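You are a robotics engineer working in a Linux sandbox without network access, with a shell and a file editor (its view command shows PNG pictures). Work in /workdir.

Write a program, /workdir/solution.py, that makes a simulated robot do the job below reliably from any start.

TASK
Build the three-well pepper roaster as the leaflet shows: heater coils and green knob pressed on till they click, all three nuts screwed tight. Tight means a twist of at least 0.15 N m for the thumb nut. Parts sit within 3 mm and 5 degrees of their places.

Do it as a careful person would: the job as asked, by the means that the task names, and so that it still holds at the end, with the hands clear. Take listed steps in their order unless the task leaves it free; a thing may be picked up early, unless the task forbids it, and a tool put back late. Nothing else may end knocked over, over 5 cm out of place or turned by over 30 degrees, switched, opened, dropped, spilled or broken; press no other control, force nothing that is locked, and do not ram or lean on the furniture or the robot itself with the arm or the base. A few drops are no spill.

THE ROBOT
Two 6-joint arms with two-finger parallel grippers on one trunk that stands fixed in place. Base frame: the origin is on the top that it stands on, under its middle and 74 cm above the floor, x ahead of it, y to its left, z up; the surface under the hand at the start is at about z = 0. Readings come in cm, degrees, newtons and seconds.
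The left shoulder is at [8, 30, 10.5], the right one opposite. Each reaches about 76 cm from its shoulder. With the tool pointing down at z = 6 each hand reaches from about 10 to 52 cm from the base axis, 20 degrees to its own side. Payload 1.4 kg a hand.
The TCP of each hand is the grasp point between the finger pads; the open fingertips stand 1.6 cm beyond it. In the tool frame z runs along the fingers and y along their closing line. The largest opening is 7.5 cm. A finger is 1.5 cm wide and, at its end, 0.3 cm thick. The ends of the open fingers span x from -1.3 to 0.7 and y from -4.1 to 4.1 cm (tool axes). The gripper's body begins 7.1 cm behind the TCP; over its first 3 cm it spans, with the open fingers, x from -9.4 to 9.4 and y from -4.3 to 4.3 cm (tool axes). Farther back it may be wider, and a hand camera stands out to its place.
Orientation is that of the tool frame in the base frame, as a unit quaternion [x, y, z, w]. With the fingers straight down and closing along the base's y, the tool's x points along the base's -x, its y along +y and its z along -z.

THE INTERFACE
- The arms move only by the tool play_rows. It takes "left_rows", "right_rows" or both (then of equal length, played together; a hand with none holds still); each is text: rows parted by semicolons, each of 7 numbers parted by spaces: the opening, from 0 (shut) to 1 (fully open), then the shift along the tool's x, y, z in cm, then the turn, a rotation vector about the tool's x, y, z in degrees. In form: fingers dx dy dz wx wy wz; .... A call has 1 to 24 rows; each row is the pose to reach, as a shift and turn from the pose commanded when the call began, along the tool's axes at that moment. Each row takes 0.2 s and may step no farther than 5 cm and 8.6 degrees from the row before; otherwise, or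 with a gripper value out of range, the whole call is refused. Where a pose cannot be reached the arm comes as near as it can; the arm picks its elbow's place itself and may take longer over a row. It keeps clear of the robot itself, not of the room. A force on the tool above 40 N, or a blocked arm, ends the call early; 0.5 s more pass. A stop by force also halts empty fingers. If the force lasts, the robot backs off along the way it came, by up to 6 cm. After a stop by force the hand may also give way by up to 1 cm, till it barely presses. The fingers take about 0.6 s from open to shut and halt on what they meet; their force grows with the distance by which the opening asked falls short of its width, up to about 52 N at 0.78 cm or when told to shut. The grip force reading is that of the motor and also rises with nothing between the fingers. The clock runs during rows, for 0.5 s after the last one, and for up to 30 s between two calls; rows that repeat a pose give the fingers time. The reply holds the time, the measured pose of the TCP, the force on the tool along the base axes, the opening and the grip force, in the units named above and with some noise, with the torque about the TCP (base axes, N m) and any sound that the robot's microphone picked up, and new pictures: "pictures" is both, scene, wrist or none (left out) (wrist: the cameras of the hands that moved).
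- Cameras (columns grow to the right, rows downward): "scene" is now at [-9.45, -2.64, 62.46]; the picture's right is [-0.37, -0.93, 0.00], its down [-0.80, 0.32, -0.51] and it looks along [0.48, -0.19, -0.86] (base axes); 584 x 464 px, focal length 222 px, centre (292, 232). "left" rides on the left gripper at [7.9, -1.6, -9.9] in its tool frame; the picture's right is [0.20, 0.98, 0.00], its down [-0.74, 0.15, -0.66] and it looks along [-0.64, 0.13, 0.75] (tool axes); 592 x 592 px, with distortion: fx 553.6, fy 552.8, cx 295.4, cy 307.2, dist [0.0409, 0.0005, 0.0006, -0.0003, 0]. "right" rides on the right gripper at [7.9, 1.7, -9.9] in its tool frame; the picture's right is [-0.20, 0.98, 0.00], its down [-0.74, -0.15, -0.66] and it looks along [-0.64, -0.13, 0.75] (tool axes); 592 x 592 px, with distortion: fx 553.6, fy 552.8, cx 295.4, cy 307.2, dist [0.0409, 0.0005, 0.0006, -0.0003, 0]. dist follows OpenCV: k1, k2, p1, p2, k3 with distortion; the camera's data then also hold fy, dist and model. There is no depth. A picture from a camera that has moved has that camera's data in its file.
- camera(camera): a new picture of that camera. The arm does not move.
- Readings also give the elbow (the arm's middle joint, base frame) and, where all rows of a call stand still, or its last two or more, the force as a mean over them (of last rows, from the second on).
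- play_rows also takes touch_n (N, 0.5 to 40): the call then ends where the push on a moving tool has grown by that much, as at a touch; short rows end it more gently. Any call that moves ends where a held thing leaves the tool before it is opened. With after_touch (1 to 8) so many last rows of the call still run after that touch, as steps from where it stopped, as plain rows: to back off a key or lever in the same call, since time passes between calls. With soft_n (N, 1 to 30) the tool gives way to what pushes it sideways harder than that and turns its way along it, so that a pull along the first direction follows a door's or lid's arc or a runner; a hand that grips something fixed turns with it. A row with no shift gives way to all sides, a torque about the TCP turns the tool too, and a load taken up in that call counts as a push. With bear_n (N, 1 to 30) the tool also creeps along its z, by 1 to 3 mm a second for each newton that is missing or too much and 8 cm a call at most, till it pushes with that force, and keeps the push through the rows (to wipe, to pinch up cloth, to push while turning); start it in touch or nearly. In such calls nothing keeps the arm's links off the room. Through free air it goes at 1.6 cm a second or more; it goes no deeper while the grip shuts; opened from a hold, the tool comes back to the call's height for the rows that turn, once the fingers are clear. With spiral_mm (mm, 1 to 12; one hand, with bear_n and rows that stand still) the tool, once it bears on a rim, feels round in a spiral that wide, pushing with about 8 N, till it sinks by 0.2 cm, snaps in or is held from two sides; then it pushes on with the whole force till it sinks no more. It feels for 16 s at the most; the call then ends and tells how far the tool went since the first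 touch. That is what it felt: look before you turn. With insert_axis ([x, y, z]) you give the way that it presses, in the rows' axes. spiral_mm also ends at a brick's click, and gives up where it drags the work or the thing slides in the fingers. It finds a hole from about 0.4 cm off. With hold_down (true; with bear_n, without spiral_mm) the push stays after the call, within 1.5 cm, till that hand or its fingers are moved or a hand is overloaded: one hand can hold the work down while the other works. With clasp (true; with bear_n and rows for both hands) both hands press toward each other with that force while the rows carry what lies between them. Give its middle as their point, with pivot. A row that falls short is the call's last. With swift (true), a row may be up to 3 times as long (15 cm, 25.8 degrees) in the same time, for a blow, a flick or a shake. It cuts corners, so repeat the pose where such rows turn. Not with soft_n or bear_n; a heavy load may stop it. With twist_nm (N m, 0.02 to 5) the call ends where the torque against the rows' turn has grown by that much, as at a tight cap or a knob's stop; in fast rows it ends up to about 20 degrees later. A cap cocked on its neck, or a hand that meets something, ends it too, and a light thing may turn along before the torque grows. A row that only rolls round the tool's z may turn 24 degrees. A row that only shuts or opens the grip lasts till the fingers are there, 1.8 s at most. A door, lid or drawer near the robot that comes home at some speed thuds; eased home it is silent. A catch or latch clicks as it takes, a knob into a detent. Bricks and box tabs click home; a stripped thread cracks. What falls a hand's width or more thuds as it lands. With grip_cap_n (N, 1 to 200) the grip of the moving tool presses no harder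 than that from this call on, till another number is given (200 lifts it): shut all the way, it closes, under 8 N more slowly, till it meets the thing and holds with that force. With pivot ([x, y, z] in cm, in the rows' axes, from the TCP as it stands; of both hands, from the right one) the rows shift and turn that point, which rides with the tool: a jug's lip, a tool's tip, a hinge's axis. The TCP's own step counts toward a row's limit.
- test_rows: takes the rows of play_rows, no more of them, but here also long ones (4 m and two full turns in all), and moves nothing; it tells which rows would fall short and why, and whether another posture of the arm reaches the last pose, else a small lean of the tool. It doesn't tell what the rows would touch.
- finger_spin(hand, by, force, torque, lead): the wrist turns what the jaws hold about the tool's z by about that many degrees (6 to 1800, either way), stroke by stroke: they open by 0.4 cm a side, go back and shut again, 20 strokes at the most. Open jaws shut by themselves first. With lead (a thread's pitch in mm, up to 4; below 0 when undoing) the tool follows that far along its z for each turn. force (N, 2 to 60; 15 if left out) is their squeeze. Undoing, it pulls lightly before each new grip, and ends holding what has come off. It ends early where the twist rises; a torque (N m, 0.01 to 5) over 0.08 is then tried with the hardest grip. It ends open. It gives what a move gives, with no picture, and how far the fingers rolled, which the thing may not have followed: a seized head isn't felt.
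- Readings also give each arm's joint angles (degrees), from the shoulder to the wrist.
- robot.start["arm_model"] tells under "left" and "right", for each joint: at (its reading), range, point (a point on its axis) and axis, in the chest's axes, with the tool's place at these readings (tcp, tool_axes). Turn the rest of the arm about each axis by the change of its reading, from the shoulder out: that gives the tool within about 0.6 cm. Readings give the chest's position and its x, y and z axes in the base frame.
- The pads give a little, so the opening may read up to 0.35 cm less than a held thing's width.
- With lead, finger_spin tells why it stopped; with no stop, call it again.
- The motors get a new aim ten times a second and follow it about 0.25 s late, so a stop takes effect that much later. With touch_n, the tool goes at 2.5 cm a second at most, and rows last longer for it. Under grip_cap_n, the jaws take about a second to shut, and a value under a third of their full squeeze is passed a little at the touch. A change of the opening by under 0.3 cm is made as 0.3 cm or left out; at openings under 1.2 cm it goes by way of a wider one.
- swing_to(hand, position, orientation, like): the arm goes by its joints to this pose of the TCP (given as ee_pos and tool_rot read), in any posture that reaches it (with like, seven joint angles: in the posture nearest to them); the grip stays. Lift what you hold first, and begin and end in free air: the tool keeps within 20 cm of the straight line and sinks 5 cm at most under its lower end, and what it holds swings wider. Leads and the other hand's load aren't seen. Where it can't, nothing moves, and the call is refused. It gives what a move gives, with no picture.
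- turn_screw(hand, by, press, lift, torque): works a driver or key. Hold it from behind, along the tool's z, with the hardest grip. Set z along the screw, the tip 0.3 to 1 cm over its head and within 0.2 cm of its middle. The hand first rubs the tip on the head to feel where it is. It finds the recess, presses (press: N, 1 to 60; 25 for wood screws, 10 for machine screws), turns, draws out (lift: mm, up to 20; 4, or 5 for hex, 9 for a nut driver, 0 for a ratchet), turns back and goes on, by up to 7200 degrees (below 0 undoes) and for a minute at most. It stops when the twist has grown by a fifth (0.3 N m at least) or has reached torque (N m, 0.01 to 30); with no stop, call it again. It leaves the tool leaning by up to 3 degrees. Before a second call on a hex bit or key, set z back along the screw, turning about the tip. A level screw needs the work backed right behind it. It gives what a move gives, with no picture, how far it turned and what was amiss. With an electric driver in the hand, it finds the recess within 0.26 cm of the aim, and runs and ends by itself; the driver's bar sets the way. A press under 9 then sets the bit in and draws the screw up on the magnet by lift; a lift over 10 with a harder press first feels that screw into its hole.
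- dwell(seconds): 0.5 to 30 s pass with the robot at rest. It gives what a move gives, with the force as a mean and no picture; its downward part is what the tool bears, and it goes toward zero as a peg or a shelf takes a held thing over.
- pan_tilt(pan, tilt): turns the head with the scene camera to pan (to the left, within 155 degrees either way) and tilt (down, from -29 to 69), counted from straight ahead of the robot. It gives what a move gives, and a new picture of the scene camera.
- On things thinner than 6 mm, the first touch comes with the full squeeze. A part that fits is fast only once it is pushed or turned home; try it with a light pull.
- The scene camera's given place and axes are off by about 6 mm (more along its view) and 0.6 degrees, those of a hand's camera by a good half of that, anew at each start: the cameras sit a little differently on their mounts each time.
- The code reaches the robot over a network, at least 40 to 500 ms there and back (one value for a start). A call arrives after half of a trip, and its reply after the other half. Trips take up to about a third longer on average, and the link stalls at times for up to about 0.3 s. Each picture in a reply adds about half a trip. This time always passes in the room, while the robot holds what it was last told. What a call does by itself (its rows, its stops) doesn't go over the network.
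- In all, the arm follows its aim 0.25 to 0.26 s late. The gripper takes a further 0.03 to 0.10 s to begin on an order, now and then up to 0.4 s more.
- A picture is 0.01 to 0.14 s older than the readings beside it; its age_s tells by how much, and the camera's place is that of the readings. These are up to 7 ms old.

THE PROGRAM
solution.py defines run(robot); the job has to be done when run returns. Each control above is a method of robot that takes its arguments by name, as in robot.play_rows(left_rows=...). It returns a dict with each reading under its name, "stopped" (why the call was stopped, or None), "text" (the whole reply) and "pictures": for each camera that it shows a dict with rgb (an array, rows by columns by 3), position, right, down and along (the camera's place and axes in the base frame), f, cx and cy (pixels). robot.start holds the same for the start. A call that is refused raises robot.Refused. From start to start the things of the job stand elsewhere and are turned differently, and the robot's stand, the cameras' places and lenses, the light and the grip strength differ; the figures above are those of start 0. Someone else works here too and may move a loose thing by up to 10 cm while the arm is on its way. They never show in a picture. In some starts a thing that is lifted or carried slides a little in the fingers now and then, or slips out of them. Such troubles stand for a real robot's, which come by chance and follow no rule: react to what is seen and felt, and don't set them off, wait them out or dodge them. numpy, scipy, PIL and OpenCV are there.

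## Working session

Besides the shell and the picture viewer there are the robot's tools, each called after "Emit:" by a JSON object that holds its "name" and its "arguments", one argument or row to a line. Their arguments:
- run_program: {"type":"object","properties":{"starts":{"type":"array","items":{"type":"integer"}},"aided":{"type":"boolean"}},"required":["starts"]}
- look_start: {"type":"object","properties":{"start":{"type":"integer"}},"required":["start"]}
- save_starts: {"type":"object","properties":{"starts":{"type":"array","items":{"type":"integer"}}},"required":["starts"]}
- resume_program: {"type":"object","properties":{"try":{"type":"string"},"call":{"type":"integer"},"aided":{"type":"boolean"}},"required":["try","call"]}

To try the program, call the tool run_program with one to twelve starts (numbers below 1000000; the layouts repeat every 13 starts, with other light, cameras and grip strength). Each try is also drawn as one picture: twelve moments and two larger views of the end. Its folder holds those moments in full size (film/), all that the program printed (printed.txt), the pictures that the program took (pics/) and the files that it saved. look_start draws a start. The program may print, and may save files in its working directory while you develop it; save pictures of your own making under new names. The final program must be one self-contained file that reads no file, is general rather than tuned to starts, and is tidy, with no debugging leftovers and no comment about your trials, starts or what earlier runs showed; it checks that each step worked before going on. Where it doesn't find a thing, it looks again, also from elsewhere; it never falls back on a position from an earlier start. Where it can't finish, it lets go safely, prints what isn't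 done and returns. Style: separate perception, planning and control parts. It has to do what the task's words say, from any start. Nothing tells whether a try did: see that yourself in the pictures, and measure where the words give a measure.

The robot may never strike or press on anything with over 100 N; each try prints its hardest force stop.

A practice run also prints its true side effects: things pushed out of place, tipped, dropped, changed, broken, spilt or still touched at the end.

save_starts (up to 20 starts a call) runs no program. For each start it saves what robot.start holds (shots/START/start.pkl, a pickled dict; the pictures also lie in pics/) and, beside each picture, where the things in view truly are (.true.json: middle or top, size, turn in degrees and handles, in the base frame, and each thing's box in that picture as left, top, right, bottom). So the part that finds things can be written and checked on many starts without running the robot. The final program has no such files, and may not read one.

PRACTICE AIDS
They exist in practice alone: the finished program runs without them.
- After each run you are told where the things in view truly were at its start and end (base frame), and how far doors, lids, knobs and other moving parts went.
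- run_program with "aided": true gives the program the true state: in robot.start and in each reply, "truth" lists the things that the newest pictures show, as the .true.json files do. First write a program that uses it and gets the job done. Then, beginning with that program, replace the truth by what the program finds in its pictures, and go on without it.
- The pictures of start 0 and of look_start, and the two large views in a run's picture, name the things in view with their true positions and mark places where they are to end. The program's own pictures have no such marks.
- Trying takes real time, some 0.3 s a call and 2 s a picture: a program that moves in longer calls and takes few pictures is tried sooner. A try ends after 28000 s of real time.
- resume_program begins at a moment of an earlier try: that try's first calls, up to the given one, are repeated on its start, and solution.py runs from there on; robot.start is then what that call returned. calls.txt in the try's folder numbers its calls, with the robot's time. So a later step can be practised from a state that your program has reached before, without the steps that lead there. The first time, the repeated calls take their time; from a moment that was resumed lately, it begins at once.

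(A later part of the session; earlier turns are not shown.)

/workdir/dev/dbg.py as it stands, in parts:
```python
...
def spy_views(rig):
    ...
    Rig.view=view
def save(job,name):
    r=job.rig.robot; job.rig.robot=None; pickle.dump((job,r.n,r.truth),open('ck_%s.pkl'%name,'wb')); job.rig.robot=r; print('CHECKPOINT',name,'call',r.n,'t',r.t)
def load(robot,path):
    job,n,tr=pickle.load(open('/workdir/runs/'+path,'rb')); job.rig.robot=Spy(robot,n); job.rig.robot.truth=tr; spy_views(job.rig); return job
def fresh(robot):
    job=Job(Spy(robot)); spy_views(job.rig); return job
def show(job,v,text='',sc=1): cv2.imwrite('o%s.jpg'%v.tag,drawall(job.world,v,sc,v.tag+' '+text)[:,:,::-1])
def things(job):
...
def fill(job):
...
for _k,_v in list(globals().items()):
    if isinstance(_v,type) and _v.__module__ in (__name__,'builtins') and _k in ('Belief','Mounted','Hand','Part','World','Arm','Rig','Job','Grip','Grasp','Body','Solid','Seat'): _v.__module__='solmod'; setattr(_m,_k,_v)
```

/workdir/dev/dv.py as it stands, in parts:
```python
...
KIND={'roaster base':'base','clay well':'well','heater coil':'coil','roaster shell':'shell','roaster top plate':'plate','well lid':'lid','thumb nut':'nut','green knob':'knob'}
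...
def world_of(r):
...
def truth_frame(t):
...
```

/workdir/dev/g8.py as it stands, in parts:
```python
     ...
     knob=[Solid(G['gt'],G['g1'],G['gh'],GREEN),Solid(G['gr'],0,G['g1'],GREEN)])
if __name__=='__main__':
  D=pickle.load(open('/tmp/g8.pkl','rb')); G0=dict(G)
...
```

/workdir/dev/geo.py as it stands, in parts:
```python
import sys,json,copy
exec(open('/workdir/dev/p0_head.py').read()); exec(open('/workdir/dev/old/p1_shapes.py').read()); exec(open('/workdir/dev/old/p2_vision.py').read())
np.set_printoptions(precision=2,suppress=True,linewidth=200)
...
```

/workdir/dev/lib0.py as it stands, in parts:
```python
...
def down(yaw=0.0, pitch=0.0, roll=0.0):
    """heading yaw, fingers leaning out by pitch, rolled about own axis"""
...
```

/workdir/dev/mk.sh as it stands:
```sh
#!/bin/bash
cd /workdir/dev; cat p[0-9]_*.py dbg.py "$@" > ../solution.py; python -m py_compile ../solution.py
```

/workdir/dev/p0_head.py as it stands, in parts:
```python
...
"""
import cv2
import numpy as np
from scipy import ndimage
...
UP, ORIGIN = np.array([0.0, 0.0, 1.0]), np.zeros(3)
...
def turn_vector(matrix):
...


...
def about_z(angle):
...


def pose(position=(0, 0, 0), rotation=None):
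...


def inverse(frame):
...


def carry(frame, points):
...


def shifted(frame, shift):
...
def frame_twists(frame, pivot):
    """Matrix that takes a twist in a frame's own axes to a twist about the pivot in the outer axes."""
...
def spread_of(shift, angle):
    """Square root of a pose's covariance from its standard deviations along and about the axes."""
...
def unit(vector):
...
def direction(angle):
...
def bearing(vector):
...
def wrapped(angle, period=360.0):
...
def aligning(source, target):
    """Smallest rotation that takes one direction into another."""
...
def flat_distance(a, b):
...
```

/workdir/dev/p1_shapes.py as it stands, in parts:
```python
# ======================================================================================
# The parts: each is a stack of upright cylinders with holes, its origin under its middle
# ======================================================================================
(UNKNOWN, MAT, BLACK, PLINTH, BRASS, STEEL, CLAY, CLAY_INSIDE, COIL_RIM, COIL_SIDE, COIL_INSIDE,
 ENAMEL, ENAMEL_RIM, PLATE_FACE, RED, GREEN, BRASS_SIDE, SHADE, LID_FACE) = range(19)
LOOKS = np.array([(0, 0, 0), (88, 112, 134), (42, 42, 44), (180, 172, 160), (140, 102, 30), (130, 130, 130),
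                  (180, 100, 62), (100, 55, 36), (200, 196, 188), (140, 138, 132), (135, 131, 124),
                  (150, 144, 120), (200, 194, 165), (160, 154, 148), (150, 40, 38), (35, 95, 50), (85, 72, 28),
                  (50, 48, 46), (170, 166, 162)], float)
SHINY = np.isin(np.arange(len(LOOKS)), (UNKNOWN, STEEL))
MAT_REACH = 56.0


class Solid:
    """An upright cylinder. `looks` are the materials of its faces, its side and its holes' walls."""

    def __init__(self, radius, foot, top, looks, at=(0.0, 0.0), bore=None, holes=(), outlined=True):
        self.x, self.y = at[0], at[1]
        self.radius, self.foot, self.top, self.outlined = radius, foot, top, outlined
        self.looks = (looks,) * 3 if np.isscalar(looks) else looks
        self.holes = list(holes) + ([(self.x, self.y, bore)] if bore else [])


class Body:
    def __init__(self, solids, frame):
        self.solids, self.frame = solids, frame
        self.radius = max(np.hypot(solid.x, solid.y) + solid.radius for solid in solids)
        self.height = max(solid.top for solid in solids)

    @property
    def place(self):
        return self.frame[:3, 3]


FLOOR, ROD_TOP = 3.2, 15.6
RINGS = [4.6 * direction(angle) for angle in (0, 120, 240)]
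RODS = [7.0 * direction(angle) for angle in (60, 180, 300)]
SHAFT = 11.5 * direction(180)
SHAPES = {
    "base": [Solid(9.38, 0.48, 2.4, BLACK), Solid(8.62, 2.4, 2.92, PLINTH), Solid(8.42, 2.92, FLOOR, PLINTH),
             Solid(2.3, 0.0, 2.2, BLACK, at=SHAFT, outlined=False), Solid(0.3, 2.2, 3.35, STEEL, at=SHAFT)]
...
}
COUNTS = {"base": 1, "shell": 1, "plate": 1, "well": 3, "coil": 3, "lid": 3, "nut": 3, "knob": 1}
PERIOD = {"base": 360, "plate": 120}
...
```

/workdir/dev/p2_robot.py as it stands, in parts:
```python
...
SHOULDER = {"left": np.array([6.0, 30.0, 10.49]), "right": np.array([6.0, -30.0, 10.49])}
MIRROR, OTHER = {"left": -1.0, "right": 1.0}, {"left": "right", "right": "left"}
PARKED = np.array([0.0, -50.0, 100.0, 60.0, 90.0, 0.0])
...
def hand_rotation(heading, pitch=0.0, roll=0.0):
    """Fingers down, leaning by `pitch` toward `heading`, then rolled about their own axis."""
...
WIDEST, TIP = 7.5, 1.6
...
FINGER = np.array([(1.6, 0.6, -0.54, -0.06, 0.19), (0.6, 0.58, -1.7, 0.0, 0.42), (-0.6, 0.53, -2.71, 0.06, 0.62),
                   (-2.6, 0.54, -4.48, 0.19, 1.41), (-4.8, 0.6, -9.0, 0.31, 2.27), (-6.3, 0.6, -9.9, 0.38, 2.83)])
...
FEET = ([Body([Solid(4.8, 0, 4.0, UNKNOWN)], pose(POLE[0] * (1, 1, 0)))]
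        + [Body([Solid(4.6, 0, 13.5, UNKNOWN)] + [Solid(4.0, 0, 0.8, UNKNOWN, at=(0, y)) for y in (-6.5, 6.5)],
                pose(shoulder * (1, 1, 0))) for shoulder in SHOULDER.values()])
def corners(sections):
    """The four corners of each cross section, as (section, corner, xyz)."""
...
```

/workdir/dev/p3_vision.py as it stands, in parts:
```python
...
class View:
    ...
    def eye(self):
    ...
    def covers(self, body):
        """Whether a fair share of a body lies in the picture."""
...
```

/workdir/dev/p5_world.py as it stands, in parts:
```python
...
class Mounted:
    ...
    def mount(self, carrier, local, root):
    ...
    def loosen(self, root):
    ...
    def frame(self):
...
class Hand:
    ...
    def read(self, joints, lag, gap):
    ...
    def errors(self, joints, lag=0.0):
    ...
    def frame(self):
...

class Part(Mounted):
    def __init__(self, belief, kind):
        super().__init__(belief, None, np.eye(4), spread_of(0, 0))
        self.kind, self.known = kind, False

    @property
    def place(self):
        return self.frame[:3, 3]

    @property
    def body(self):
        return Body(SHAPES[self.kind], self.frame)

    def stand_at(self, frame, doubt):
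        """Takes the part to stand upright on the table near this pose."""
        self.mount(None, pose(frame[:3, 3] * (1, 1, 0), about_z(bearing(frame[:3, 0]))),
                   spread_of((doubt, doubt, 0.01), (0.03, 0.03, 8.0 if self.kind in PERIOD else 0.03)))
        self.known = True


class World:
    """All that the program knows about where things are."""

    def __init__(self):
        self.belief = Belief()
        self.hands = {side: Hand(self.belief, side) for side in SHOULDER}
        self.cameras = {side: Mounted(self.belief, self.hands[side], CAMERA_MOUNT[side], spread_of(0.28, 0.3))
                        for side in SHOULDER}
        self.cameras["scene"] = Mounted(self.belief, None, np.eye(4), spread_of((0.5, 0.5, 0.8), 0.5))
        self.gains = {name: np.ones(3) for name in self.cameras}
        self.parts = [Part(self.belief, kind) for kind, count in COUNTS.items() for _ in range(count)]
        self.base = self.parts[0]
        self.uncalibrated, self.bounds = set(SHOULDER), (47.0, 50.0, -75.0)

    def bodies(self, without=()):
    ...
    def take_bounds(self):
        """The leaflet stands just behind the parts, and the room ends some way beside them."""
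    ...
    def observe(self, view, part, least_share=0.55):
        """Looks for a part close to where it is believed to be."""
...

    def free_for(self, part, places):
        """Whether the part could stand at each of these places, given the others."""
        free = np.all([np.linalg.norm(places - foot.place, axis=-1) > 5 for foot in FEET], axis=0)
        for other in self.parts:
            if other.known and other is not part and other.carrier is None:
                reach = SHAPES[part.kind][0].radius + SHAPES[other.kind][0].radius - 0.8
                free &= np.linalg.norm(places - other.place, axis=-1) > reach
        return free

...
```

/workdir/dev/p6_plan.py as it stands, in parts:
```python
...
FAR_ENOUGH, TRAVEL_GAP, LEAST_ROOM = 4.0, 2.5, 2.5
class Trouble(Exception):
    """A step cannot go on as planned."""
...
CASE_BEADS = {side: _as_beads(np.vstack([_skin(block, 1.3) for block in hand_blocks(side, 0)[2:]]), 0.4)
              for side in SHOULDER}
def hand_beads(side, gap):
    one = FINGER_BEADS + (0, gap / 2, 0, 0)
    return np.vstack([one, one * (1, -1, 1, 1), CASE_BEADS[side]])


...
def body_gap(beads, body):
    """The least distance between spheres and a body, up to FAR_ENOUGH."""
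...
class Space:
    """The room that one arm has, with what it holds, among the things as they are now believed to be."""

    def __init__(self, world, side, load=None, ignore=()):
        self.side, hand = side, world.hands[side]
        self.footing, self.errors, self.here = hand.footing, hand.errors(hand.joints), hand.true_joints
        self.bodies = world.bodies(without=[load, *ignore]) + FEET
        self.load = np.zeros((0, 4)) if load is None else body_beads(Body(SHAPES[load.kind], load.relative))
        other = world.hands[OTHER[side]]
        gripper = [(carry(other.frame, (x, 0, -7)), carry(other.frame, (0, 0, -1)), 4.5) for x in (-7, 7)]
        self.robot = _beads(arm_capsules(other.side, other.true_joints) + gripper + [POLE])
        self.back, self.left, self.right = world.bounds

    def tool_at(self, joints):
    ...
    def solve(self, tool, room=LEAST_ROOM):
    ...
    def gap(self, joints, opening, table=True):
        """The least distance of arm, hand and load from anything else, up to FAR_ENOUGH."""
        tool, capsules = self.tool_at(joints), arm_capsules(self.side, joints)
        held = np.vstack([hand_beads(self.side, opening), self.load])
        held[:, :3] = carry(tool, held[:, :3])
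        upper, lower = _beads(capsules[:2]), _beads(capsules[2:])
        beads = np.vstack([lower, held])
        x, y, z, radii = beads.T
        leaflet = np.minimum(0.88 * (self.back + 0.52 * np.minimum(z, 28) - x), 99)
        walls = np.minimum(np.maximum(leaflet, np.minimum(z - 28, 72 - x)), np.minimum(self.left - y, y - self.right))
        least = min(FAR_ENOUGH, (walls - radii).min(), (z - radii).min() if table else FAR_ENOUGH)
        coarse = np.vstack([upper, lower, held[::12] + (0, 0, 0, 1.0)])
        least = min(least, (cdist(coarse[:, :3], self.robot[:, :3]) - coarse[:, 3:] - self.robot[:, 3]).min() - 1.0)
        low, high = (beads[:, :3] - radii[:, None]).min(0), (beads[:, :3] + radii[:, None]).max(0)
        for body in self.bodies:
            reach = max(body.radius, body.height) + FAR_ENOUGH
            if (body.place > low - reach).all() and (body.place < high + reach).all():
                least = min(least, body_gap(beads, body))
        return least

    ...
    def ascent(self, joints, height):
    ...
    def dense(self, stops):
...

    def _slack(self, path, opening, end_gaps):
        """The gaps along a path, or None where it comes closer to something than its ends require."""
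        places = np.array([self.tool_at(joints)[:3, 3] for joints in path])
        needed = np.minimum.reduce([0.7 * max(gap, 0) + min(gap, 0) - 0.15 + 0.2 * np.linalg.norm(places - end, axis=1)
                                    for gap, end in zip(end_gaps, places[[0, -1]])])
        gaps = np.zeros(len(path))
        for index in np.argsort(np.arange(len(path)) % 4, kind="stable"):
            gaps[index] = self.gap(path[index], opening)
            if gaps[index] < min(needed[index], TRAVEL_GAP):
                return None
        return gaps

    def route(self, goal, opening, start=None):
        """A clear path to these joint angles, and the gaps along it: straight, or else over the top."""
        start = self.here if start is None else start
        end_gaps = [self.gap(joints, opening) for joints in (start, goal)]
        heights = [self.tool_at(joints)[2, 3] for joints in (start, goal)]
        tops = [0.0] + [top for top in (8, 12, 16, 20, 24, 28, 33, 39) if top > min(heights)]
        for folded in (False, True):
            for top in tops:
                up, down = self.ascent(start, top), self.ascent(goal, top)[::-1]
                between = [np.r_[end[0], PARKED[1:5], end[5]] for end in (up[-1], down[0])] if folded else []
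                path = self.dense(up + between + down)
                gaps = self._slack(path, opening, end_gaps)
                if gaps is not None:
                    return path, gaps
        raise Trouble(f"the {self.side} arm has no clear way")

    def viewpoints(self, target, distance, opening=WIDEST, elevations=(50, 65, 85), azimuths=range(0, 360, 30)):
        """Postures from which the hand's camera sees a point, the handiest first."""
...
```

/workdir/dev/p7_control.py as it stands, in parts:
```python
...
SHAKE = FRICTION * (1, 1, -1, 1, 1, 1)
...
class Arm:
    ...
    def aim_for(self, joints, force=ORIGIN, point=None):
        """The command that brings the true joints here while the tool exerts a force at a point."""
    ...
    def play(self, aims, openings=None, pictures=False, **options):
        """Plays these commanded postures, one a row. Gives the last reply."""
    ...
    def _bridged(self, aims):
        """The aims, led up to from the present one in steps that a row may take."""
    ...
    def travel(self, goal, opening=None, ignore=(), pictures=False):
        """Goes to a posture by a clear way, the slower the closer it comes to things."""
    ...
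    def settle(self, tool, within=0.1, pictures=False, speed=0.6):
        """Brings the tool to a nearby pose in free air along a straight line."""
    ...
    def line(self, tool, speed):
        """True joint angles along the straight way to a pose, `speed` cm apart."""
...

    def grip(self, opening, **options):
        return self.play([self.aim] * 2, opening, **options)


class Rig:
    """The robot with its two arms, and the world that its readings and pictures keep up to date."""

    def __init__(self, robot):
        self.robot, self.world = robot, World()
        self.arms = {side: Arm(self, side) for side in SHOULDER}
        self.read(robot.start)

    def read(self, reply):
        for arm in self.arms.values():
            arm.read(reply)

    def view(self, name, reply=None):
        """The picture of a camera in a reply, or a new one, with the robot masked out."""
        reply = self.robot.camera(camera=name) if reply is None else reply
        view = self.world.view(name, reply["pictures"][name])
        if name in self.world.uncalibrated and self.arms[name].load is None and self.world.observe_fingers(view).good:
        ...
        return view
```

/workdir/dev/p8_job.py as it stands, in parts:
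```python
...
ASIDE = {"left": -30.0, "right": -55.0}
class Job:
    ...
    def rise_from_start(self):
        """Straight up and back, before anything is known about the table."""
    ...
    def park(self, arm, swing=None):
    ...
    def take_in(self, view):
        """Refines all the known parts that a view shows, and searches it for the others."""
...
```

View /workdir/start0/pics/000_scene.png

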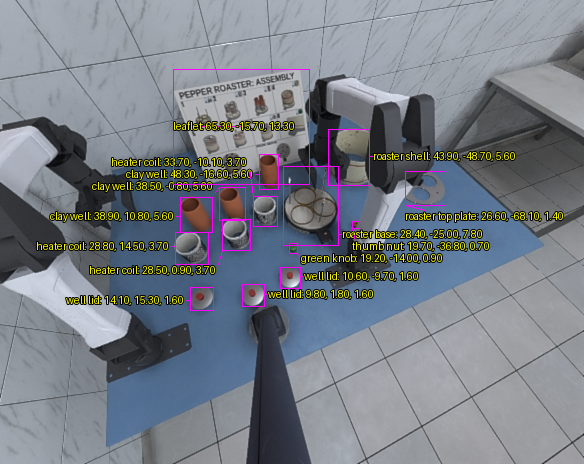

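```bash
cd /workdir/dev; python - <<'E'
import re
s=open('p1_shapes.py').read()
a=s.index('LOOKS = np.array'); b=s.index('SHINY =')
s=s[:a]+'''LOOKS = np.array([(0, 0, 0), (88, 112, 134), (38, 38, 40), (150, 143, 132), (115, 85, 25), (130, 130, 130),
                  (135, 76, 48), (80, 43, 28), (165, 161, 152), (85, 84, 80), (105, 101, 94),
                  (130, 125, 104), (185, 179, 152), (125, 122, 116), (120, 42, 36), (50, 100, 57), (62, 54, 22),
                  (50, 48, 46), (125, 120, 116)], float)
'''+s[b:]
a=s.index('FLOOR, ROD_TOP'); b=s.index('COUNTS =')
s=s[:a]+'''FLOOR, LEDGE, ROD_TOP = 3.3, 3.0, 15.6
RINGS = [4.6 * direction(angle) for angle in (0, 120, 240)]
RODS = [7.0 * direction(angle) for angle in (60, 180, 300)]
SHAFT = 11.5 * direction(180)
SHAPES = {
    "base": [Solid(9.32, 0.2, 2.48, BLACK), Solid(8.6, 2.48, LEDGE, PLINTH), Solid(8.39, LEDGE, FLOOR, PLINTH),
             Solid(2.3, 0.0, 2.2, BLACK, at=SHAFT, outlined=False),
             Solid(0.28, 2.2, 3.17, (COIL_RIM, BLACK, BLACK), at=SHAFT)]
    + [Solid(3.84, FLOOR, 3.89, BRASS, at=ring, bore=3.58) for ring in RINGS]
    + [Solid(0.286, FLOOR, ROD_TOP, STEEL, at=rod) for rod in RODS],
    "shell": [Solid(9.01, 0.0, 11.2, (ENAMEL_RIM, ENAMEL, ENAMEL), bore=8.7)]
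    + [Solid(9.02, stripe, stripe + 0.47, RED, bore=8.96) for stripe in (1.44, 9.36)],
    "plate": [Solid(9.33, 0.0, 0.4, (PLATE_FACE, SHADE, SHADE),
                    holes=[(*ring[:2], 3.06) for ring in RINGS] + [(*rod[:2], 0.35) for rod in RODS]),
              Solid(0.785, 0.4, 2.6, BLACK)],
    "well": [Solid(2.985, 0.35, 11.2, (CLAY, CLAY, CLAY_INSIDE), bore=2.53),
             Solid(2.7, 0.0, 1.0, CLAY_INSIDE, outlined=False)],
    "coil": [Solid(3.5, 6.67, 7.4, COIL_RIM, bore=3.19), Solid(3.47, 1.6, 6.67, COIL_SIDE, bore=3.25),
             Solid(3.49, 0.25, 1.6, COIL_RIM, bore=3.25),
             Solid(3.3, 0.0, 7.0, (COIL_RIM, COIL_INSIDE, COIL_INSIDE), bore=3.1, outlined=False)],
    "lid": [Solid(3.05, 0.9, 1.13, (LID_FACE, SHADE, SHADE)), Solid(0.88, 1.62, 3.13, RED),
            Solid(1.0, 1.13, 1.62, LID_FACE, outlined=False), Solid(2.3, 0.0, 0.9, SHADE, outlined=False)],
    "nut": [Solid(1.1, 0.0, 1.4, (BRASS, BRASS_SIDE, SHADE), bore=0.34)],
    "knob": [Solid(1.245, 1.2, 1.8, GREEN), Solid(1.3, 0.0, 1.2, GREEN, outlined=False)],
}
'''+s[b:]
open('p1_shapes.py','w').write(s)

s=open('p6_plan.py').read()
s=s.replace('''    def __init__(self, world, side, load=None, ignore=()):
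        self.side, hand = side, world.hands[side]
        self.footing, self.errors, self.here = hand.footing, hand.errors(hand.joints), hand.true_joints
        self.bodies = world.bodies(without=[load, *ignore]) + FEET
''','''    def __init__(self, world, side, load=None, ignore=()):
        self.side, hand = side, world.hands[side]
        self.footing, self.errors, self.here = hand.footing, hand.errors(hand.joints), hand.true_joints
        self.bodies = world.bodies(without=[load, *ignore]) + FEET
''')
s=s.replace('''        least = min(FAR_ENOUGH, (walls - radii).min(), (z - radii).min() if table else FAR_ENOUGH)
''','''        over_table = (z - radii)[:None if table else len(lower) + len(CASE_BEADS[self.side])]
        least = min(FAR_ENOUGH, (walls - radii).min(), over_table.min())
''')
s=s.replace('''    return np.vstack([one, one * (1, -1, 1, 1), CASE_BEADS[side]])''','''    return np.vstack([CASE_BEADS[side], one, one * (1, -1, 1, 1)])''')
s=s.replace('''"""The least distance of arm, hand and load from anything else, up to FAR_ENOUGH."""''','''"""The least distance of arm, hand and load from anything else. Without `table`, fingers may go near that."""''')
s+='''# ======================================================================================
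# Planning: where the parts go, and how to hold them
# ======================================================================================
class Grip:
    """How a kind of part is handled.

    tip: height of the fingertips on the part; width: what lies between them; opening: the gap before taking it;
    entry: how far above its seat it first comes near to other parts; aside: distance of a wall pinch from its axis.
    """

    def __init__(self, tip, width, opening, entry, aside=0.0, pitch=0.0):
        self.tip, self.width, self.opening, self.entry, self.aside, self.pitch = tip, width, opening, entry, aside, pitch
        self.release = min(width + 0.9, WIDEST)


GRIPS = {"coil": Grip(5.3, 7.0, WIDEST, 0.6), "well": Grip(8.6, 5.97, WIDEST, 7.4),
         "shell": Grip(8.8, 0.32, 2.6, 12.6, aside=8.86), "plate": Grip(0.75, 1.57, 3.6, 1.4),
         "nut": Grip(0.3, 2.2, 4.0, 1.0), "lid": Grip(1.75, 1.76, 3.8, 0.9), "knob": Grip(0.45, 2.6, 4.4, 1.0)}
SEATS = {"coil": [ring + FLOOR * UP for ring in RINGS], "well": [ring + FLOOR * UP for ring in RINGS],
         "shell": [LEDGE * UP], "plate": [14.2 * UP], "nut": [rod + 14.6 * UP for rod in RODS],
         "lid": [ring + 13.6 * UP for ring in RINGS], "knob": [SHAFT + 2.3 * UP]}
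HOVER = 1.0
PITCHES = (0, 7, 14, 21, 28, 35, 42, 50, -10, -20)


def grasp_pose(kind, pitch, flank):
    """The tool's pose in the frame of a part that it takes with heading zero."""
    grip, rotation = GRIPS[kind], hand_rotation(0.0, pitch)
    depth = Body(SHAPES[kind], np.eye(4)).height - grip.tip
    pad = rotation @ (-0.15, 0.0, TIP - 0.45 * depth)
    lowest = (corners(FINGER[:2]).reshape(-1, 3) @ rotation[2]).min()
    return pose((-pad[0], flank * grip.aside, grip.tip - lowest), rotation)


def clearing_lift(kind):
    """How far the open hand rises to be clear of a part."""
    return Body(SHAPES[kind], np.eye(4)).height - GRIPS[kind].tip + HOVER


class Stance:
    """A way to stand at a part or a seat: the part's yaw in the frame of that place, and how good it is."""

    def __init__(self, yaw, merit):
        self.yaw, self.merit = yaw, merit


def best_stance(space, frame, grasp, lifts, opening, yaws=range(0, 360, 6), least_gap=0.1):
    """Of the yaws of a grasp about a frame's axis, the one with the most room at all the lifts, or None."""
    reachable = []
    for yaw in yaws:
        tool, postures = frame @ pose(rotation=about_z(yaw)) @ grasp, []
        for lift in lifts:
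            postures.append(space.solve(shifted(tool, lift * UP)))
            if postures[-1] is None:
                break
        else:
            room = min(space.room(joints) for joints in postures)
            twisted = max(abs(joints[4] - 90) + 0.25 * abs(joints[5]) for joints in postures)
            reachable.append((0.08 * min(room, 12.0) - 0.006 * twisted, yaw, postures))
    best = None
    for ease, yaw, postures in sorted(reachable, key=lambda found: -found[0]):
        gap = 1.5
        for joints in postures:
            if gap >= least_gap and (best is None or ease + 1.5 * np.sqrt(gap) > best.merit):
                gap = min(gap, space.gap(joints, opening, table=False))
        if gap >= least_gap and (best is None or ease + 1.5 * np.sqrt(gap) > best.merit):
            best = Stance(yaw, ease + 1.5 * np.sqrt(gap))
    return best


def pick_stance(space, part, grasp, yaws=range(0, 360, 6)):
    lift = clearing_lift(part.kind)
    return best_stance(space, part.frame, grasp, (lift, 0.0, lift / 2), GRIPS[part.kind].opening, yaws)


def seat_stance(space, kind, seat, grasp, turned=0.0):
    """`turned` is the yaw of the grasp on a part that has to sit the right way round."""
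    grip = GRIPS[kind]
    top = max(grip.entry + HOVER + 0.5, clearing_lift(kind))
    yaws = turned + np.arange(0, 360, PERIOD.get(kind, 6))
    return best_stance(space, seat, grasp, [top, *np.arange(0.0, top - 1, 2.0)], grip.release, yaws)


class Plan:
    """Which arm takes a part with which grasp, and how it stands for taking and for setting it down."""

    def __init__(self, side, grasp, pick, seat, merit):
        self.side, self.grasp, self.pick, self.seat, self.merit = side, grasp, pick, seat, merit


def plan_transfer(spaces, part, seat):
    """The best plan for bringing a part to a seat with one of these arms' spaces, or None."""
    grip, best = GRIPS[part.kind], None
    own = Body(SHAPES[part.kind], np.eye(4))
    for pitch in PITCHES:
        cost = 0.022 * abs(pitch - grip.pitch)
        for space in spaces:
            for flank in (-1, 1) if grip.aside else (0,):
                grasp, case = grasp_pose(part.kind, pitch, flank), CASE_BEADS[space.side].copy()
                case[:, :3] = carry(grasp, case[:, :3])
                if body_gap(case, own) < 0.5 or (best is not None and 2.8 - cost < best.merit):
                    continue
                for yaws in [[yaw] for yaw in range(0, 360, 6)] if part.kind in PERIOD else [range(0, 360, 6)]:
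                    pick = pick_stance(space, part, grasp, yaws)
                    stance = pick and seat_stance(space, part.kind, seat, grasp, pick.yaw)
                    if stance:
                        merit = 0.7 * min(pick.merit, stance.merit) + 0.3 * stance.merit - cost
                        if best is None or merit > best.merit:
                            best = Plan(space.side, grasp, pick, stance, merit)
    return best


'''
open('p6_plan.py','w').write(s)
E
cat > t4.py <<'E'
from dv import *
def truthworld(st):
    r=pickle.load(open(f'/workdir/shots/{st}/start.pkl','rb')); W=world_of(r); seen=[]
    for f in glob.glob(f'/workdir/shots/{st}/pics/*.true.json'):
        d=json.load(open(f)); d=d['things'] if isinstance(d,dict) else d
        for t in d:
            if t['name'] in KIND:
                F=truth_frame(t); ps=[p for p in W.parts if p.kind==KIND[t['name']]]
                if not any(p.known and flat_distance(p.place,F[:3,3])<1 for p in ps): [p for p in ps if not p.known][0].stand_at(F,0.1)
    for s,h in W.hands.items(): h.read(np.r_[ASIDE[s],PARKED[1:]],np.zeros(6),7.5)
    W.take_bounds(); return W
if __name__=='__main__':
  for st in map(int,sys.argv[1:]):
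    W=truthworld(st); o=f'{st} base {W.base.place[:2]}: '; t0=time.time()
    for kind in ('coil','well','shell','plate','nut','lid','knob'):
        ps=[p for p in W.parts if p.kind==kind and p.known]; o+='\n  '+kind
        for p,s in zip(ps,SEATS[kind]):
            pl=plan_transfer([Space(W,sd,None,[p]) for sd in SHOULDER],p,W.base.frame@pose(s))
            o+=' | NONE %s'%p.place[:2] if pl is None else ' | %s p%.0f %.1f/%.1f y%.0f'%(pl.side[0],np.degrees(np.arcsin(pl.grasp[0,2])),pl.pick.merit,pl.seat.merit,wrapped(pl.seat.yaw))
            p.mount(W.base,pose(s),spread_of(0,0))
    print(o.replace('\n  ',' ## '),'%.0fs'%(time.time()-t0))
E
python t4.py 0 1 4 7 8
```

```text
0 base [ 30.5 -25. ]:  ## coil | r p0 2.5/2.5 y120 | r p14 2.7/2.7 y0 | r p-20 2.4/2.4 y-120 ## well | r p28 2.7/2.5 y30 | r p28 2.8/2.6 y18 | r p28 2.8/2.3 y6 ## shell | r p35 2.8/2.0 y12 ## plate | r p21 2.1/2.0 y42 ## nut | r p14 2.7/1.7 y24 ## lid | r p21 2.7/2.6 y12 | r p21 2.7/2.6 y24 | r p21 2.8/2.6 y0 ## knob | r p-20 2.8/1.8 y138 9s
1 base [ 30.5 -15. ]:  ## coil | r p7 2.8/2.7 y84 | r p14 2.2/2.6 y0 | l p28 2.8/1.5 y-54 ## well | r p28 2.8/2.6 y30 | l p35 2.8/2.6 y-60 | r p42 2.8/2.4 y48 ## shell | r p35 2.8/2.2 y12 ## plate | r p21 2.5/2.2 y60 ## nut | r p21 2.6/1.8 y36 | r p-20 2.5/1.0 y174 | r p14 2.7/1.7 y18 ## lid | r p21 2.8/2.6 y30 | r p21 2.8/2.6 y42 | r p21 2.8/2.6 y24 ## knob | r p-20 2.8/1.9 y138 11s
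4 base [32.1   5.57]:  ## coil | l p14 2.8/2.7 y-84 | l p14 2.8/2.6 y0 ## well | l p28 2.8/2.6 y-42 | l p28 2.8/2.6 y-48 | l p28 2.8/2.3 y-54 ## shell | l p42 2.8/2.0 y-54 ## plate | r p28 2.3/2.2 y60 ## nut | l p21 2.8/1.8 y-36 | l p14 2.8/1.6 y-54 | r p21 2.7/1.8 y42 ## lid | l p21 2.7/2.6 y-42 | l p21 2.7/2.6 y-42 | l p21 2.7/2.6 y-54 ## knob | l p-20 2.7/1.9 y-138 10s
7 base [ 30.5 -25. ]:  ## coil | r p0 2.7/2.5 y120 | r p14 2.7/2.7 y0 | r p-20 1.9/2.4 y-120 ## well | r p28 2.8/2.5 y30 | r p28 2.8/2.6 y18 | r p35 2.8/2.3 y6 ## shell | r p35 2.8/2.0 y12 ## plate | r p21 2.8/2.0 y42 ## nut | r p14 2.7/1.7 y24 ## lid | r p21 2.8/2.6 y12 | r p21 2.8/2.6 y24 | r p21 2.8/2.6 y0 ## knob | r p-20 2.5/1.8 y138 9s
8 base [34.7   5.46]:  ## coil | l p14 2.8/2.5 y-84 | l p14 2.8/2.6 y0 | l p14 2.8/1.4 y-24 ## well | l p28 2.7/2.6 y-36 | l p28 2.8/2.5 y-54 | l p28 2.8/2.3 y-48 ## shell | l p35 2.7/2.1 y-12 ## plate | r p28 2.5/2.2 y60 ## nut | l p21 2.7/1.8 y-30 | r p21 2.8/1.8 y60 | l p28 2.8/1.8 y-42 ## lid | l p21 2.7/2.6 y-36 | l p14 2.4/2.3 y-36 | l p21 2.7/2.6 y-48 ## knob | l p-20 2.7/1.9 y-138 10s
```

```bash
cd /workdir/dev; python - <<'E'
s=open('p5_world.py').read()
a=s.index('class Part(Mounted)'); b=s.index('class World')
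s=s[:a]+'''class Part(Mounted):
    """A part on the table, in a hand or on the base. `play` is how it may shift unseen where it is now."""

    def __init__(self, belief, kind):
        super().__init__(belief, None, np.eye(4), spread_of(0, 0))
        self.kind, self.known, self.play = kind, False, spread_of(0, 0)

    @property
    def place(self):
        return self.frame[:3, 3]

    @property
    def body(self):
        return Body(SHAPES[self.kind], self.frame)

    def stand_at(self, frame, doubt):
        """Takes the part to stand upright on the table near this pose."""
        keyed = self.kind in PERIOD
        self.mount(None, pose(frame[:3, 3] * (1, 1, 0), about_z(bearing(frame[:3, 0]))),
                   spread_of((doubt, doubt, 0.01), (0.03, 0.03, 8.0 * keyed)))
        self.known, self.play = True, spread_of((0.1, 0.1, 0), (0, 0, 0.6 * keyed))

    def ride(self, hand, relative):
        """Takes the part to be held. It can slide along the pads and swivel between them."""
        self.play = frame_twists(inverse(relative), ORIGIN) @ spread_of((0.07, 0.025, 0.07), (0.35, 0.9, 0.35))
        self.play[5] *= 1.0 if self.kind in PERIOD else 0.01
        self.mount(hand, relative, 1.5 * self.play)

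    def sit_on(self, base, local):
        self.play = spread_of(0.06, (0.4, 0.4, 0.4 * (self.kind in PERIOD)))
        self.mount(base, local, self.play)


'''+s[b:]
s=s.replace('''    def free_for(self''','''    def find(self, view, part, doubts=(0, 3, 9), least_share=0.55):
        """Observes a part, allowing more and more for its having shifted."""
        for doubt in doubts:
            before = self.belief.cov.copy()
            part.loosen(doubt * part.play)
            fit = self.observe(view, part, least_share)
            if fit.good:
                break
            self.belief.cov = before
        return fit

    def free_for(self''')
open('p5_world.py','w').write(s)

s=open('p7_control.py').read()
a=s.index('    def grip(self'); b=s.index('class Rig')
s=s[:a]+'''    def glide(self, tool, speed=0.8, pictures=False):
        """Goes along a straight line without a stop for exactness."""
        aims = [self.aim_for(joints) for joints in self.line(tool, speed)]
        return self.play(self._bridged(aims + aims[-1:] * bool(pictures)), pictures=pictures)

    def push(self, tool, point, forces, shake=0.0, pictures=False):
        """Pushes down at a point with these forces, one a row, while the tool is meant to stay at this pose."""
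        joints = self.line(tool, np.inf)[-1]
        aims = np.array([self.aim_for(joints, -force * UP, point) for force in forces])
        aims[:-1] += shake * np.outer((-1) ** (np.arange(len(aims) - 1) // 2), SHAKE)
        return self.play(self._bridged(aims), pictures=pictures)

    def grip(self, opening, **options):
        return self.play([self.aim] * 2, opening, **options)


'''+s[b:]
open('p7_control.py','w').write(s)

s=open('p8_job.py').read()
s=s.rstrip()+'''

    def look(self, arm, part, reply=None, also=()):
        """Takes the hand camera's picture of a part, and of others that tell where the hand is."""
        view = self.rig.view(arm.side, reply)
        for other in also:
            if view.covers(other.body):
                self.world.find(view, other)
        return self.world.find(view, part)

    def plan(self, part, seat):
        spaces = [arm.space(ignore=[part]) for arm in self.arms.values()]
        plan = plan_transfer(spaces, part, self.world.base.frame @ pose(seat))
        if plan is None:
            raise Trouble(f"no arm can bring the {part.kind} to its place")
        return plan

    def go_above(self, arm, tool, lifts, opening=None):
        """Travels to the first of these heights above a pose that the arm can reach."""
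        space = arm.space()
        for lift in lifts:
            joints = space.solve(shifted(tool, lift * UP), 0.5)
            if joints is not None:
                return arm.travel(joints, opening, pictures="wrist")
        raise Trouble(f"the {arm.side} arm is too short")

    def pick(self, part, plan):
        arm, grip, lift = self.arms[plan.side], GRIPS[part.kind], clearing_lift(part.kind)
        hold = pose(rotation=about_z(plan.pick.yaw)) @ plan.grasp
        reply = self.go_above(arm, part.frame @ hold, (lift + 3, lift + 1.5, lift), grip.opening)
        if not self.look(arm, part, reply).good:
            raise Trouble(f"the {part.kind} is not where it was")
        for _ in range(3):
            reply = arm.settle(shifted(part.frame @ hold, (lift - 0.4) * UP), pictures="wrist")
            self.look(arm, part, reply)
            if flat_distance(arm.hand.frame[:3, 3], (part.frame @ hold)[:3, 3]) < 0.2:
                break
        arm.settle(part.frame @ hold, 0.15, speed=0.4)
        relative = inverse(arm.hand.frame) @ part.frame
        arm.grip(0.0)
        if abs(arm.hand.gap + 0.15 - grip.width) > 0.45:
            raise Trouble(f"the fingers missed the {part.kind}")
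        squared = pose(rotation=aligning(relative[:3, 2], unit(relative[:3, 2] * (1, 0, 1)))) @ relative
        squared[1, 3] = inverse(hold)[1, 3]
        part.ride(arm.hand, squared)
        arm.load = part
        reply = arm.glide(shifted(arm.hand.frame, 2.5 * UP), pictures="wrist")
        if not self.look(arm, part, reply).good:
            raise Trouble(f"the {part.kind} is not in the hand")

    def hover(self, arm, seat):
        """Brings the held part right over its seat. Gives the pose on the base that it is to take."""
        part, base, grip = arm.load, self.world.base, GRIPS[arm.load.kind]
        space = Space(self.world, arm.side, None, [part])
        stance = seat_stance(space, part.kind, base.frame @ pose(seat), inverse(part.relative))
        if stance is None:
            raise Trouble(f"the {arm.side} arm cannot set the {part.kind} down")
        goal = pose(seat, about_z(stance.yaw))
        top = grip.entry + HOVER
        reply = self.go_above(arm, self.tool_for(part, goal), (top + 2.5, top + 1.5, top + 0.5, top))
        part.loosen(part.play)
        self.look(arm, part, reply, [base])
        for lift in (top, top - 0.5, top - 0.5):
            reply = arm.settle(self.tool_for(part, goal, lift), pictures="wrist")
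            self.look(arm, part, reply, [base])
            if lift < top and flat_distance(part.place, carry(base.frame, seat)) < 0.1:
                break
        return goal

    def tool_for(self, part, goal, lift=0.0):
        """Where the tool has to be for the held part to be this far above a pose on the base."""
        return shifted(self.world.base.frame @ goal, lift * UP) @ inverse(part.relative)

    def let_go(self, arm, goal):
        part = arm.load
        part.sit_on(self.world.base, goal)
        arm.load = None
        arm.grip(GRIPS[part.kind].release)
        return arm.glide(shifted(arm.hand.frame, clearing_lift(part.kind) * UP), 0.6, pictures="wrist")


'''
open('p8_job.py','w').write(s)

s=open('dbg.py').read()
s=s.replace("def save(job,name):","""def spy_world():
    old=World.find
    def find(self,view,part,*a,**k):
        T=part.frame; f=old(self,view,part,*a,**k)
        if VERB: print('   %s %s %.2f/%d%s'%(view.tag,part.kind,f.share,f.count,'' if f.good else '!'),f.twist)
        return f
    World.find=find
VERB=True
def rel(job,part,goal):
    D=inverse(job.world.base.frame@goal)@part.frame
    return np.r_[goal[:3,:3]@D[:3,3],goal[:3,:3]@turn_vector(D[:3,:3])]
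def tr(job,*kinds):
    ts=things(job); b=[t for t in ts if KIND[t['name']]=='base']
    for t in ts:
        if KIND[t['name']] in kinds: print('   TRUE',{k:v for k,v in t.items() if k not in ('box','handles')})
def watch(job,side,target,d=26,el=(35,45)):
    a=job.arms[side]
    for dd in (d,d+6,d+12):
        for q in a.space().viewpoints(target,dd,elevations=el):
            try: return a.travel(q)
            except Trouble as e: print(e)
    print('no watch')
def snap(job,name,text=''):
    v=job.rig.view(name); show(job,v,text); return v
def save(job,name):""")
s=s.replace("job.rig.robot.truth=tr; spy_views(job.rig)","job.rig.robot.truth=tr_; spy_views(job.rig); spy_world()").replace("job,n,tr=pickle","job,n,tr_=pickle").replace("spy_views(job.rig); return job\ndef show","spy_views(job.rig); spy_world(); return job\ndef show")
s=s.replace("'Solid','Seat')","'Solid','Seat','Plan','Stance')")
open('dbg.py','w').write(s)
E
cat > x2.py <<'E'
def survey(robot):
    job=fresh(robot); W=job.world; rig=job.rig
    job.rise_from_start()
    for a in job.arms.values(): job.park(a)
    v=rig.view('scene'); job.take_in(v); fill(job)
    b=[t for t in things(job) if KIND[t['name']]=='base'][0]
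    if abs(wrapped(bearing(W.base.frame[:3,0])))>30: W.base.stand_at(truth_frame(b),0.5); print('base turned')
    return job
def run(robot):
    job=survey(robot); W=job.world; rig=job.rig
    save(job,'survey')
    part=[p for p in W.parts if p.kind=='coil'][0]; seat=SEATS['coil'][0]
    plan=job.plan(part,seat); arm=job.arms[plan.side]; print(plan.side,plan.grasp[0,2],plan.pick.yaw,plan.seat.yaw)
    job.pick(part,plan); print('gap',arm.hand.gap); tr(job,'coil')
    save(job,'picked')
    goal=job.hover(arm,seat); print('rel',rel(job,part,goal)); tr(job,'coil','base')
    job.goal=goal
    watch(job,OTHER[arm.side],carry(W.base.frame,seat+2*UP)); v=snap(job,OTHER[arm.side])
    W.find(v,W.base); W.find(v,part);  print('rel',rel(job,part,goal)); show(job,v)
    save(job,'hover')
    arm.settle(job.tool_for(part,goal,0),9,speed=0.2); print('rel',rel(job,part,goal),arm.force); snap(job,OTHER[arm.side]); tr(job,'coil')
    for F in (8,16,24,32):
        r=arm.push(job.tool_for(part,goal),part.place,np.r_[np.linspace(F-8,F,4),F,F]); print(F,'rel',rel(job,part,goal),arm.force)
    snap(job,OTHER[arm.side]); tr(job,'coil','base')
    r=arm.push(job.tool_for(part,goal),part.place,np.linspace(32,0,6)); print('rel',rel(job,part,goal),arm.force)
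    r=job.let_go(arm,goal); job.look(arm,part,r,[W.base]);  print('rel',rel(job,part,goal))
    save(job,'end')
E
./mk.sh x2.py
```

```text
(no output)
```

Emit:
{"name": "run_program", "arguments": {
  "starts": [1],
  "aided": true
}}

```text
start 1: the program crashed; ended at 38 s after 12 calls; force stops 0; side effects: pr heater is still touched; picture: runs/011_start1/film.png
truly, at the start (base frame, cm): roaster base middle [28.4, -15.0, 7.8], turned -90.0 degrees; clay well middle [42.5, 1.4, 5.6], turned -103.0 degrees; clay well middle [43.6, 11.3, 5.6], turned -101.0 degrees; clay well middle [38.6, 20.8, 5.6], turned -77.0 degrees; roaster shell middle [38.5, -40.3, 5.6], turned -109.0 degrees; roaster top plate middle [18.6, -54.0, 1.4], turned -68.0 degrees; well lid middle [14.7, 1.0, 1.6], turned -125.0 degrees; well lid middle [19.0, 11.0, 1.6], turned -99.0 degrees; well lid middle [10.8, 11.4, 1.6], turned -91.0 degrees; heater coil middle [28.4, 2.2, 3.7], turned -82.0 degrees; heater coil middle [31.4, 12.1, 3.7], turned -91.0 degrees; heater coil middle [29.2, 23.5, 3.7], turned -90.0 degrees; thumb nut middle [12.8, -16.1, 0.7], turned -78.0 degrees; thumb nut middle [13.9, -28.8, 0.7], turned -118.0 degrees; thumb nut middle [22.3, -33.5, 0.7], turned -109.0 degrees; green knob middle [13.5, -8.2, 0.9], turned -83.0 degrees
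truly, at the end (base frame, cm): roaster base middle [28.4, -15.0, 7.8], turned -90.0 degrees; clay well middle [42.5, 1.4, 5.6], turned -103.0 degrees; clay well middle [43.6, 11.3, 5.6], turned -101.0 degrees; clay well middle [38.6, 20.8, 5.6], turned -77.0 degrees; roaster shell middle [38.5, -40.3, 5.6], turned -109.0 degrees; roaster top plate middle [18.6, -54.0, 1.4], turned -68.0 degrees; well lid middle [14.7, 1.0, 1.6], turned -125.0 degrees; well lid middle [19.0, 11.0, 1.6], turned -99.0 degrees; well lid middle [10.8, 11.4, 1.6], turned -91.0 degrees; heater coil middle [28.4, 2.2, 3.7], turned -82.0 degrees; heater coil middle [31.4, 12.1, 3.7], turned -91.0 degrees; heater coil middle [29.1, 23.6, 5.4], turned -90.0 degrees; thumb nut middle [12.8, -16.1, 0.7], turned -78.0 degrees; thumb nut middle [13.9, -28.8, 0.7], turned -118.0 degrees; thumb nut middle [22.3, -33.5, 0.7], turned -109.0 degrees; green knob middle [13.5, -8.2, 0.9], turned -83.0 degrees
  filled plate [ 18.6 -54. ]
  filled nut [ 12.8 -16.1]
  filled nut [ 13.9 -28.8]
  filled nut [ 22.3 -33.5]
CHECKPOINT survey call 5 t 13.9
left 0.4694715627858908 132 300
   006_left coil 0.91/141 [-0.44  0.69 -0.31  0.78  0.63  0.49]
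   008_left coil 0.86/352 [ 0.    0.05 -0.03  0.04 -0.22  0.17]
   012_left coil 0.69/335 [-0.02  0.02  0.02 -0.17  0.22 -0.01]
gap 6.84
   TRUE {'name': 'heater coil', 'centre': [28.4, 2.2, 3.7], 'size': [7.0, 7.0, 7.4], 'yaw': -82.0, 'tilt': 0, 'foot_top_z': [0.0, 7.4]}
   TRUE {'name': 'heater coil', 'centre': [31.4, 12.1, 3.7], 'size': [7.0, 7.0, 7.4], 'yaw': -91.0, 'tilt': 0, 'foot_top_z': [0.0, 7.4]}
   TRUE {'name': 'heater coil', 'centre': [29.1, 23.6, 5.4], 'size': [7.0, 7.0, 7.4], 'yaw': -90.0, 'tilt': 1, 'foot_top_z': [1.7, 9.2]}
CHECKPOINT picked call 12 t 38.1
Traceback (most recent call last):
  File "solution.py", line 1573, in run
    goal=job.hover(arm,seat); print('rel',rel(job,part,goal)); tr(job,'coil','base')
  File "solution.py", line 1465, in hover
    reply = self.go_above(arm, self.tool_for(part, goal), (top + 2.5, top + 1.5, top + 0.5, top))
  File "solution.py", line 1429, in go_above
    return arm.travel(joints, opening, pictures="wrist")
           ~~~~~~~~~~^^^^^^^^^^^^^^^^^^^^^^^^^^^^^^^^^^^
  File "solution.py", line 1288, in travel
    path, gaps = space.route(goal, max(opening, self.hand.gap))
                 ~~~~~~~~~~~^^^^^^^^^^^^^^^^^^^^^^^^^^^^^^^^^^^
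  File "solution.py", line 1089, in route
    raise Trouble(f"the {self.side} arm has no clear way")
<run_path>.Trouble: the left arm has no clear way
```

```bash
cd /workdir/dev; cat >> dv.py <<'E'
def ck(path):
    return pickle.load(open(glob.glob('/workdir/runs/'+path)[0],'rb'))[0]
E
cat > t5.py <<'E'
from dv import *
job=ck('011*/ck_picked.pkl'); W=job.world; arm=job.arms['left']; part=arm.load; seat=SEATS['coil'][0]
sp=Space(W,'left',None,[part]); st=seat_stance(sp,'coil',W.base.frame@pose(seat),inverse(part.relative)); goal=pose(seat,about_z(st.yaw))
sp=arm.space()
for l in (4.1,3.1,2.1):
    q=sp.solve(job.tool_for(part,goal,l),0.5); print(l,q, q is not None and sp.gap(q,7.0))
    if q is not None: break
t0=time.time(); [sp.gap(q,7) for _ in range(50)]; print((time.time()-t0)/50)
for j in sp.ascent(q,30): print(j,sp.tool_at(j)[:3,3],sp.gap(j,7))
print(W.bounds)
E
python t5.py
```

```text
4.1 None False
3.1 [56.13 55.75 21.51 75.03 88.39 -3.47] 2.3811157166535977
0.0015263080596923829
[56.13 55.75 21.51 75.03 88.39 -3.47] [ 35.8  -14.76  13.35] 2.3811157166535977
[56.13 45.71 34.41 66.17 88.37 -3.47] [ 35.8  -14.76  16.68] 1.9776033531219235
[56.13 48.39 22.16 72.74 88.36 -3.46] [ 35.8  -14.76  20.01] 1.7485244626540304
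[56.12 40.94 30.53 65.83 88.33 -3.46] [ 35.8  -14.76  23.34] 2.2048462651915406
[56.12 35.9  34.46 60.94 88.31 -3.45] [ 35.8  -14.76  26.67] 4.0
[56.12 32.04 36.54 56.72 88.29 -3.44] [ 35.8  -14.76  30.  ] 4.0
(np.float64(48.51455417990088), 50.0, np.float64(-79.0))
```

```bash
cd /workdir/dev; python - <<'E'
s=open('p6_plan.py').read()
s=s.replace("def _slack(self, path, opening, end_gaps):","def _slack(self, path, opening, end_gaps, wanted):")
s=s.replace("if gaps[index] < min(needed[index], TRAVEL_GAP):","if gaps[index] < min(needed[index], wanted):")
a=s.index("        for folded in (False, True):"); b=s.index('''        raise Trouble(f"the {self.side} arm has no clear way")''')
s=s[:a]+'''        paths = {}
        for wanted, folded, top in product((TRAVEL_GAP, 1.6, 1.0, 0.6), (False, True), tops):
            if (folded, top) not in paths:
                up, down = self.ascent(start, top), self.ascent(goal, top)[::-1]
                between = [np.r_[end[0], PARKED[1:5], end[5]] for end in (up[-1], down[0])] if folded else []
                paths[folded, top] = self.dense(up + between + down)
            gaps = self._slack(paths[folded, top], opening, end_gaps, wanted)
            if gaps is not None:
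                return paths[folded, top], gaps
'''+s[b:]
open('p6_plan.py','w').write(s)
s=open('p0_head.py').read()
s=s.replace('import cv2\n','from itertools import permutations, product\n\nimport cv2\n')
open('p0_head.py','w').write(s)
E
cat > x2.py <<'E'
def run(robot):
    job=load(robot,'011_start1/ck_picked.pkl'); W=job.world; rig=job.rig
    arm=job.arms['left']; part=arm.load; seat=SEATS['coil'][0]
    goal=job.hover(arm,seat); print('rel',rel(job,part,goal)); tr(job,'coil','base')
    job.goal=goal
    watch(job,OTHER[arm.side],carry(W.base.frame,seat+2*UP)); v=snap(job,OTHER[arm.side])
    W.find(v,W.base); W.find(v,part);  print('rel',rel(job,part,goal)); show(job,v)
    save(job,'hover')
    arm.settle(job.tool_for(part,goal,0),9,speed=0.2); print('rel',rel(job,part,goal),arm.force); snap(job,OTHER[arm.side]); tr(job,'coil')
    for F in (8,16,24,32):
        r=arm.push(job.tool_for(part,goal),part.place,np.r_[np.linspace(F-8,F,4),F,F]); print(F,'rel',rel(job,part,goal),arm.force)
    snap(job,OTHER[arm.side]); tr(job,'coil','base')
    r=arm.push(job.tool_for(part,goal),part.place,np.linspace(32,0,6)); print('rel',rel(job,part,goal),arm.force)
    r=job.let_go(arm,goal); job.look(arm,part,r,[W.base]);  print('rel',rel(job,part,goal))
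    save(job,'end')
E
python - <<'E'
s=open('/workdir/dev/dbg.py').read()
s=s.replace("""if KIND[t['name']] in kinds: print('   TRUE',{k:v for k,v in t.items() if k not in ('box','handles')})""","""if KIND[t['name']] in kinds and (flat_distance(t['centre'],job.world.base.place)<14 or t['foot_top_z'][0]>0.2): print('   TRUE',KIND[t['name']],t['centre'],t['foot_top_z'],'yaw',t['yaw'],'tilt',t['tilt'],{k:v for k,v in t.items() if k not in ('box','handles','name','centre','size','yaw','tilt','foot_top_z')} or '')""")
open('/workdir/dev/dbg.py','w').write(s)
E
./mk.sh x2.py
```

```text
(no output)
```

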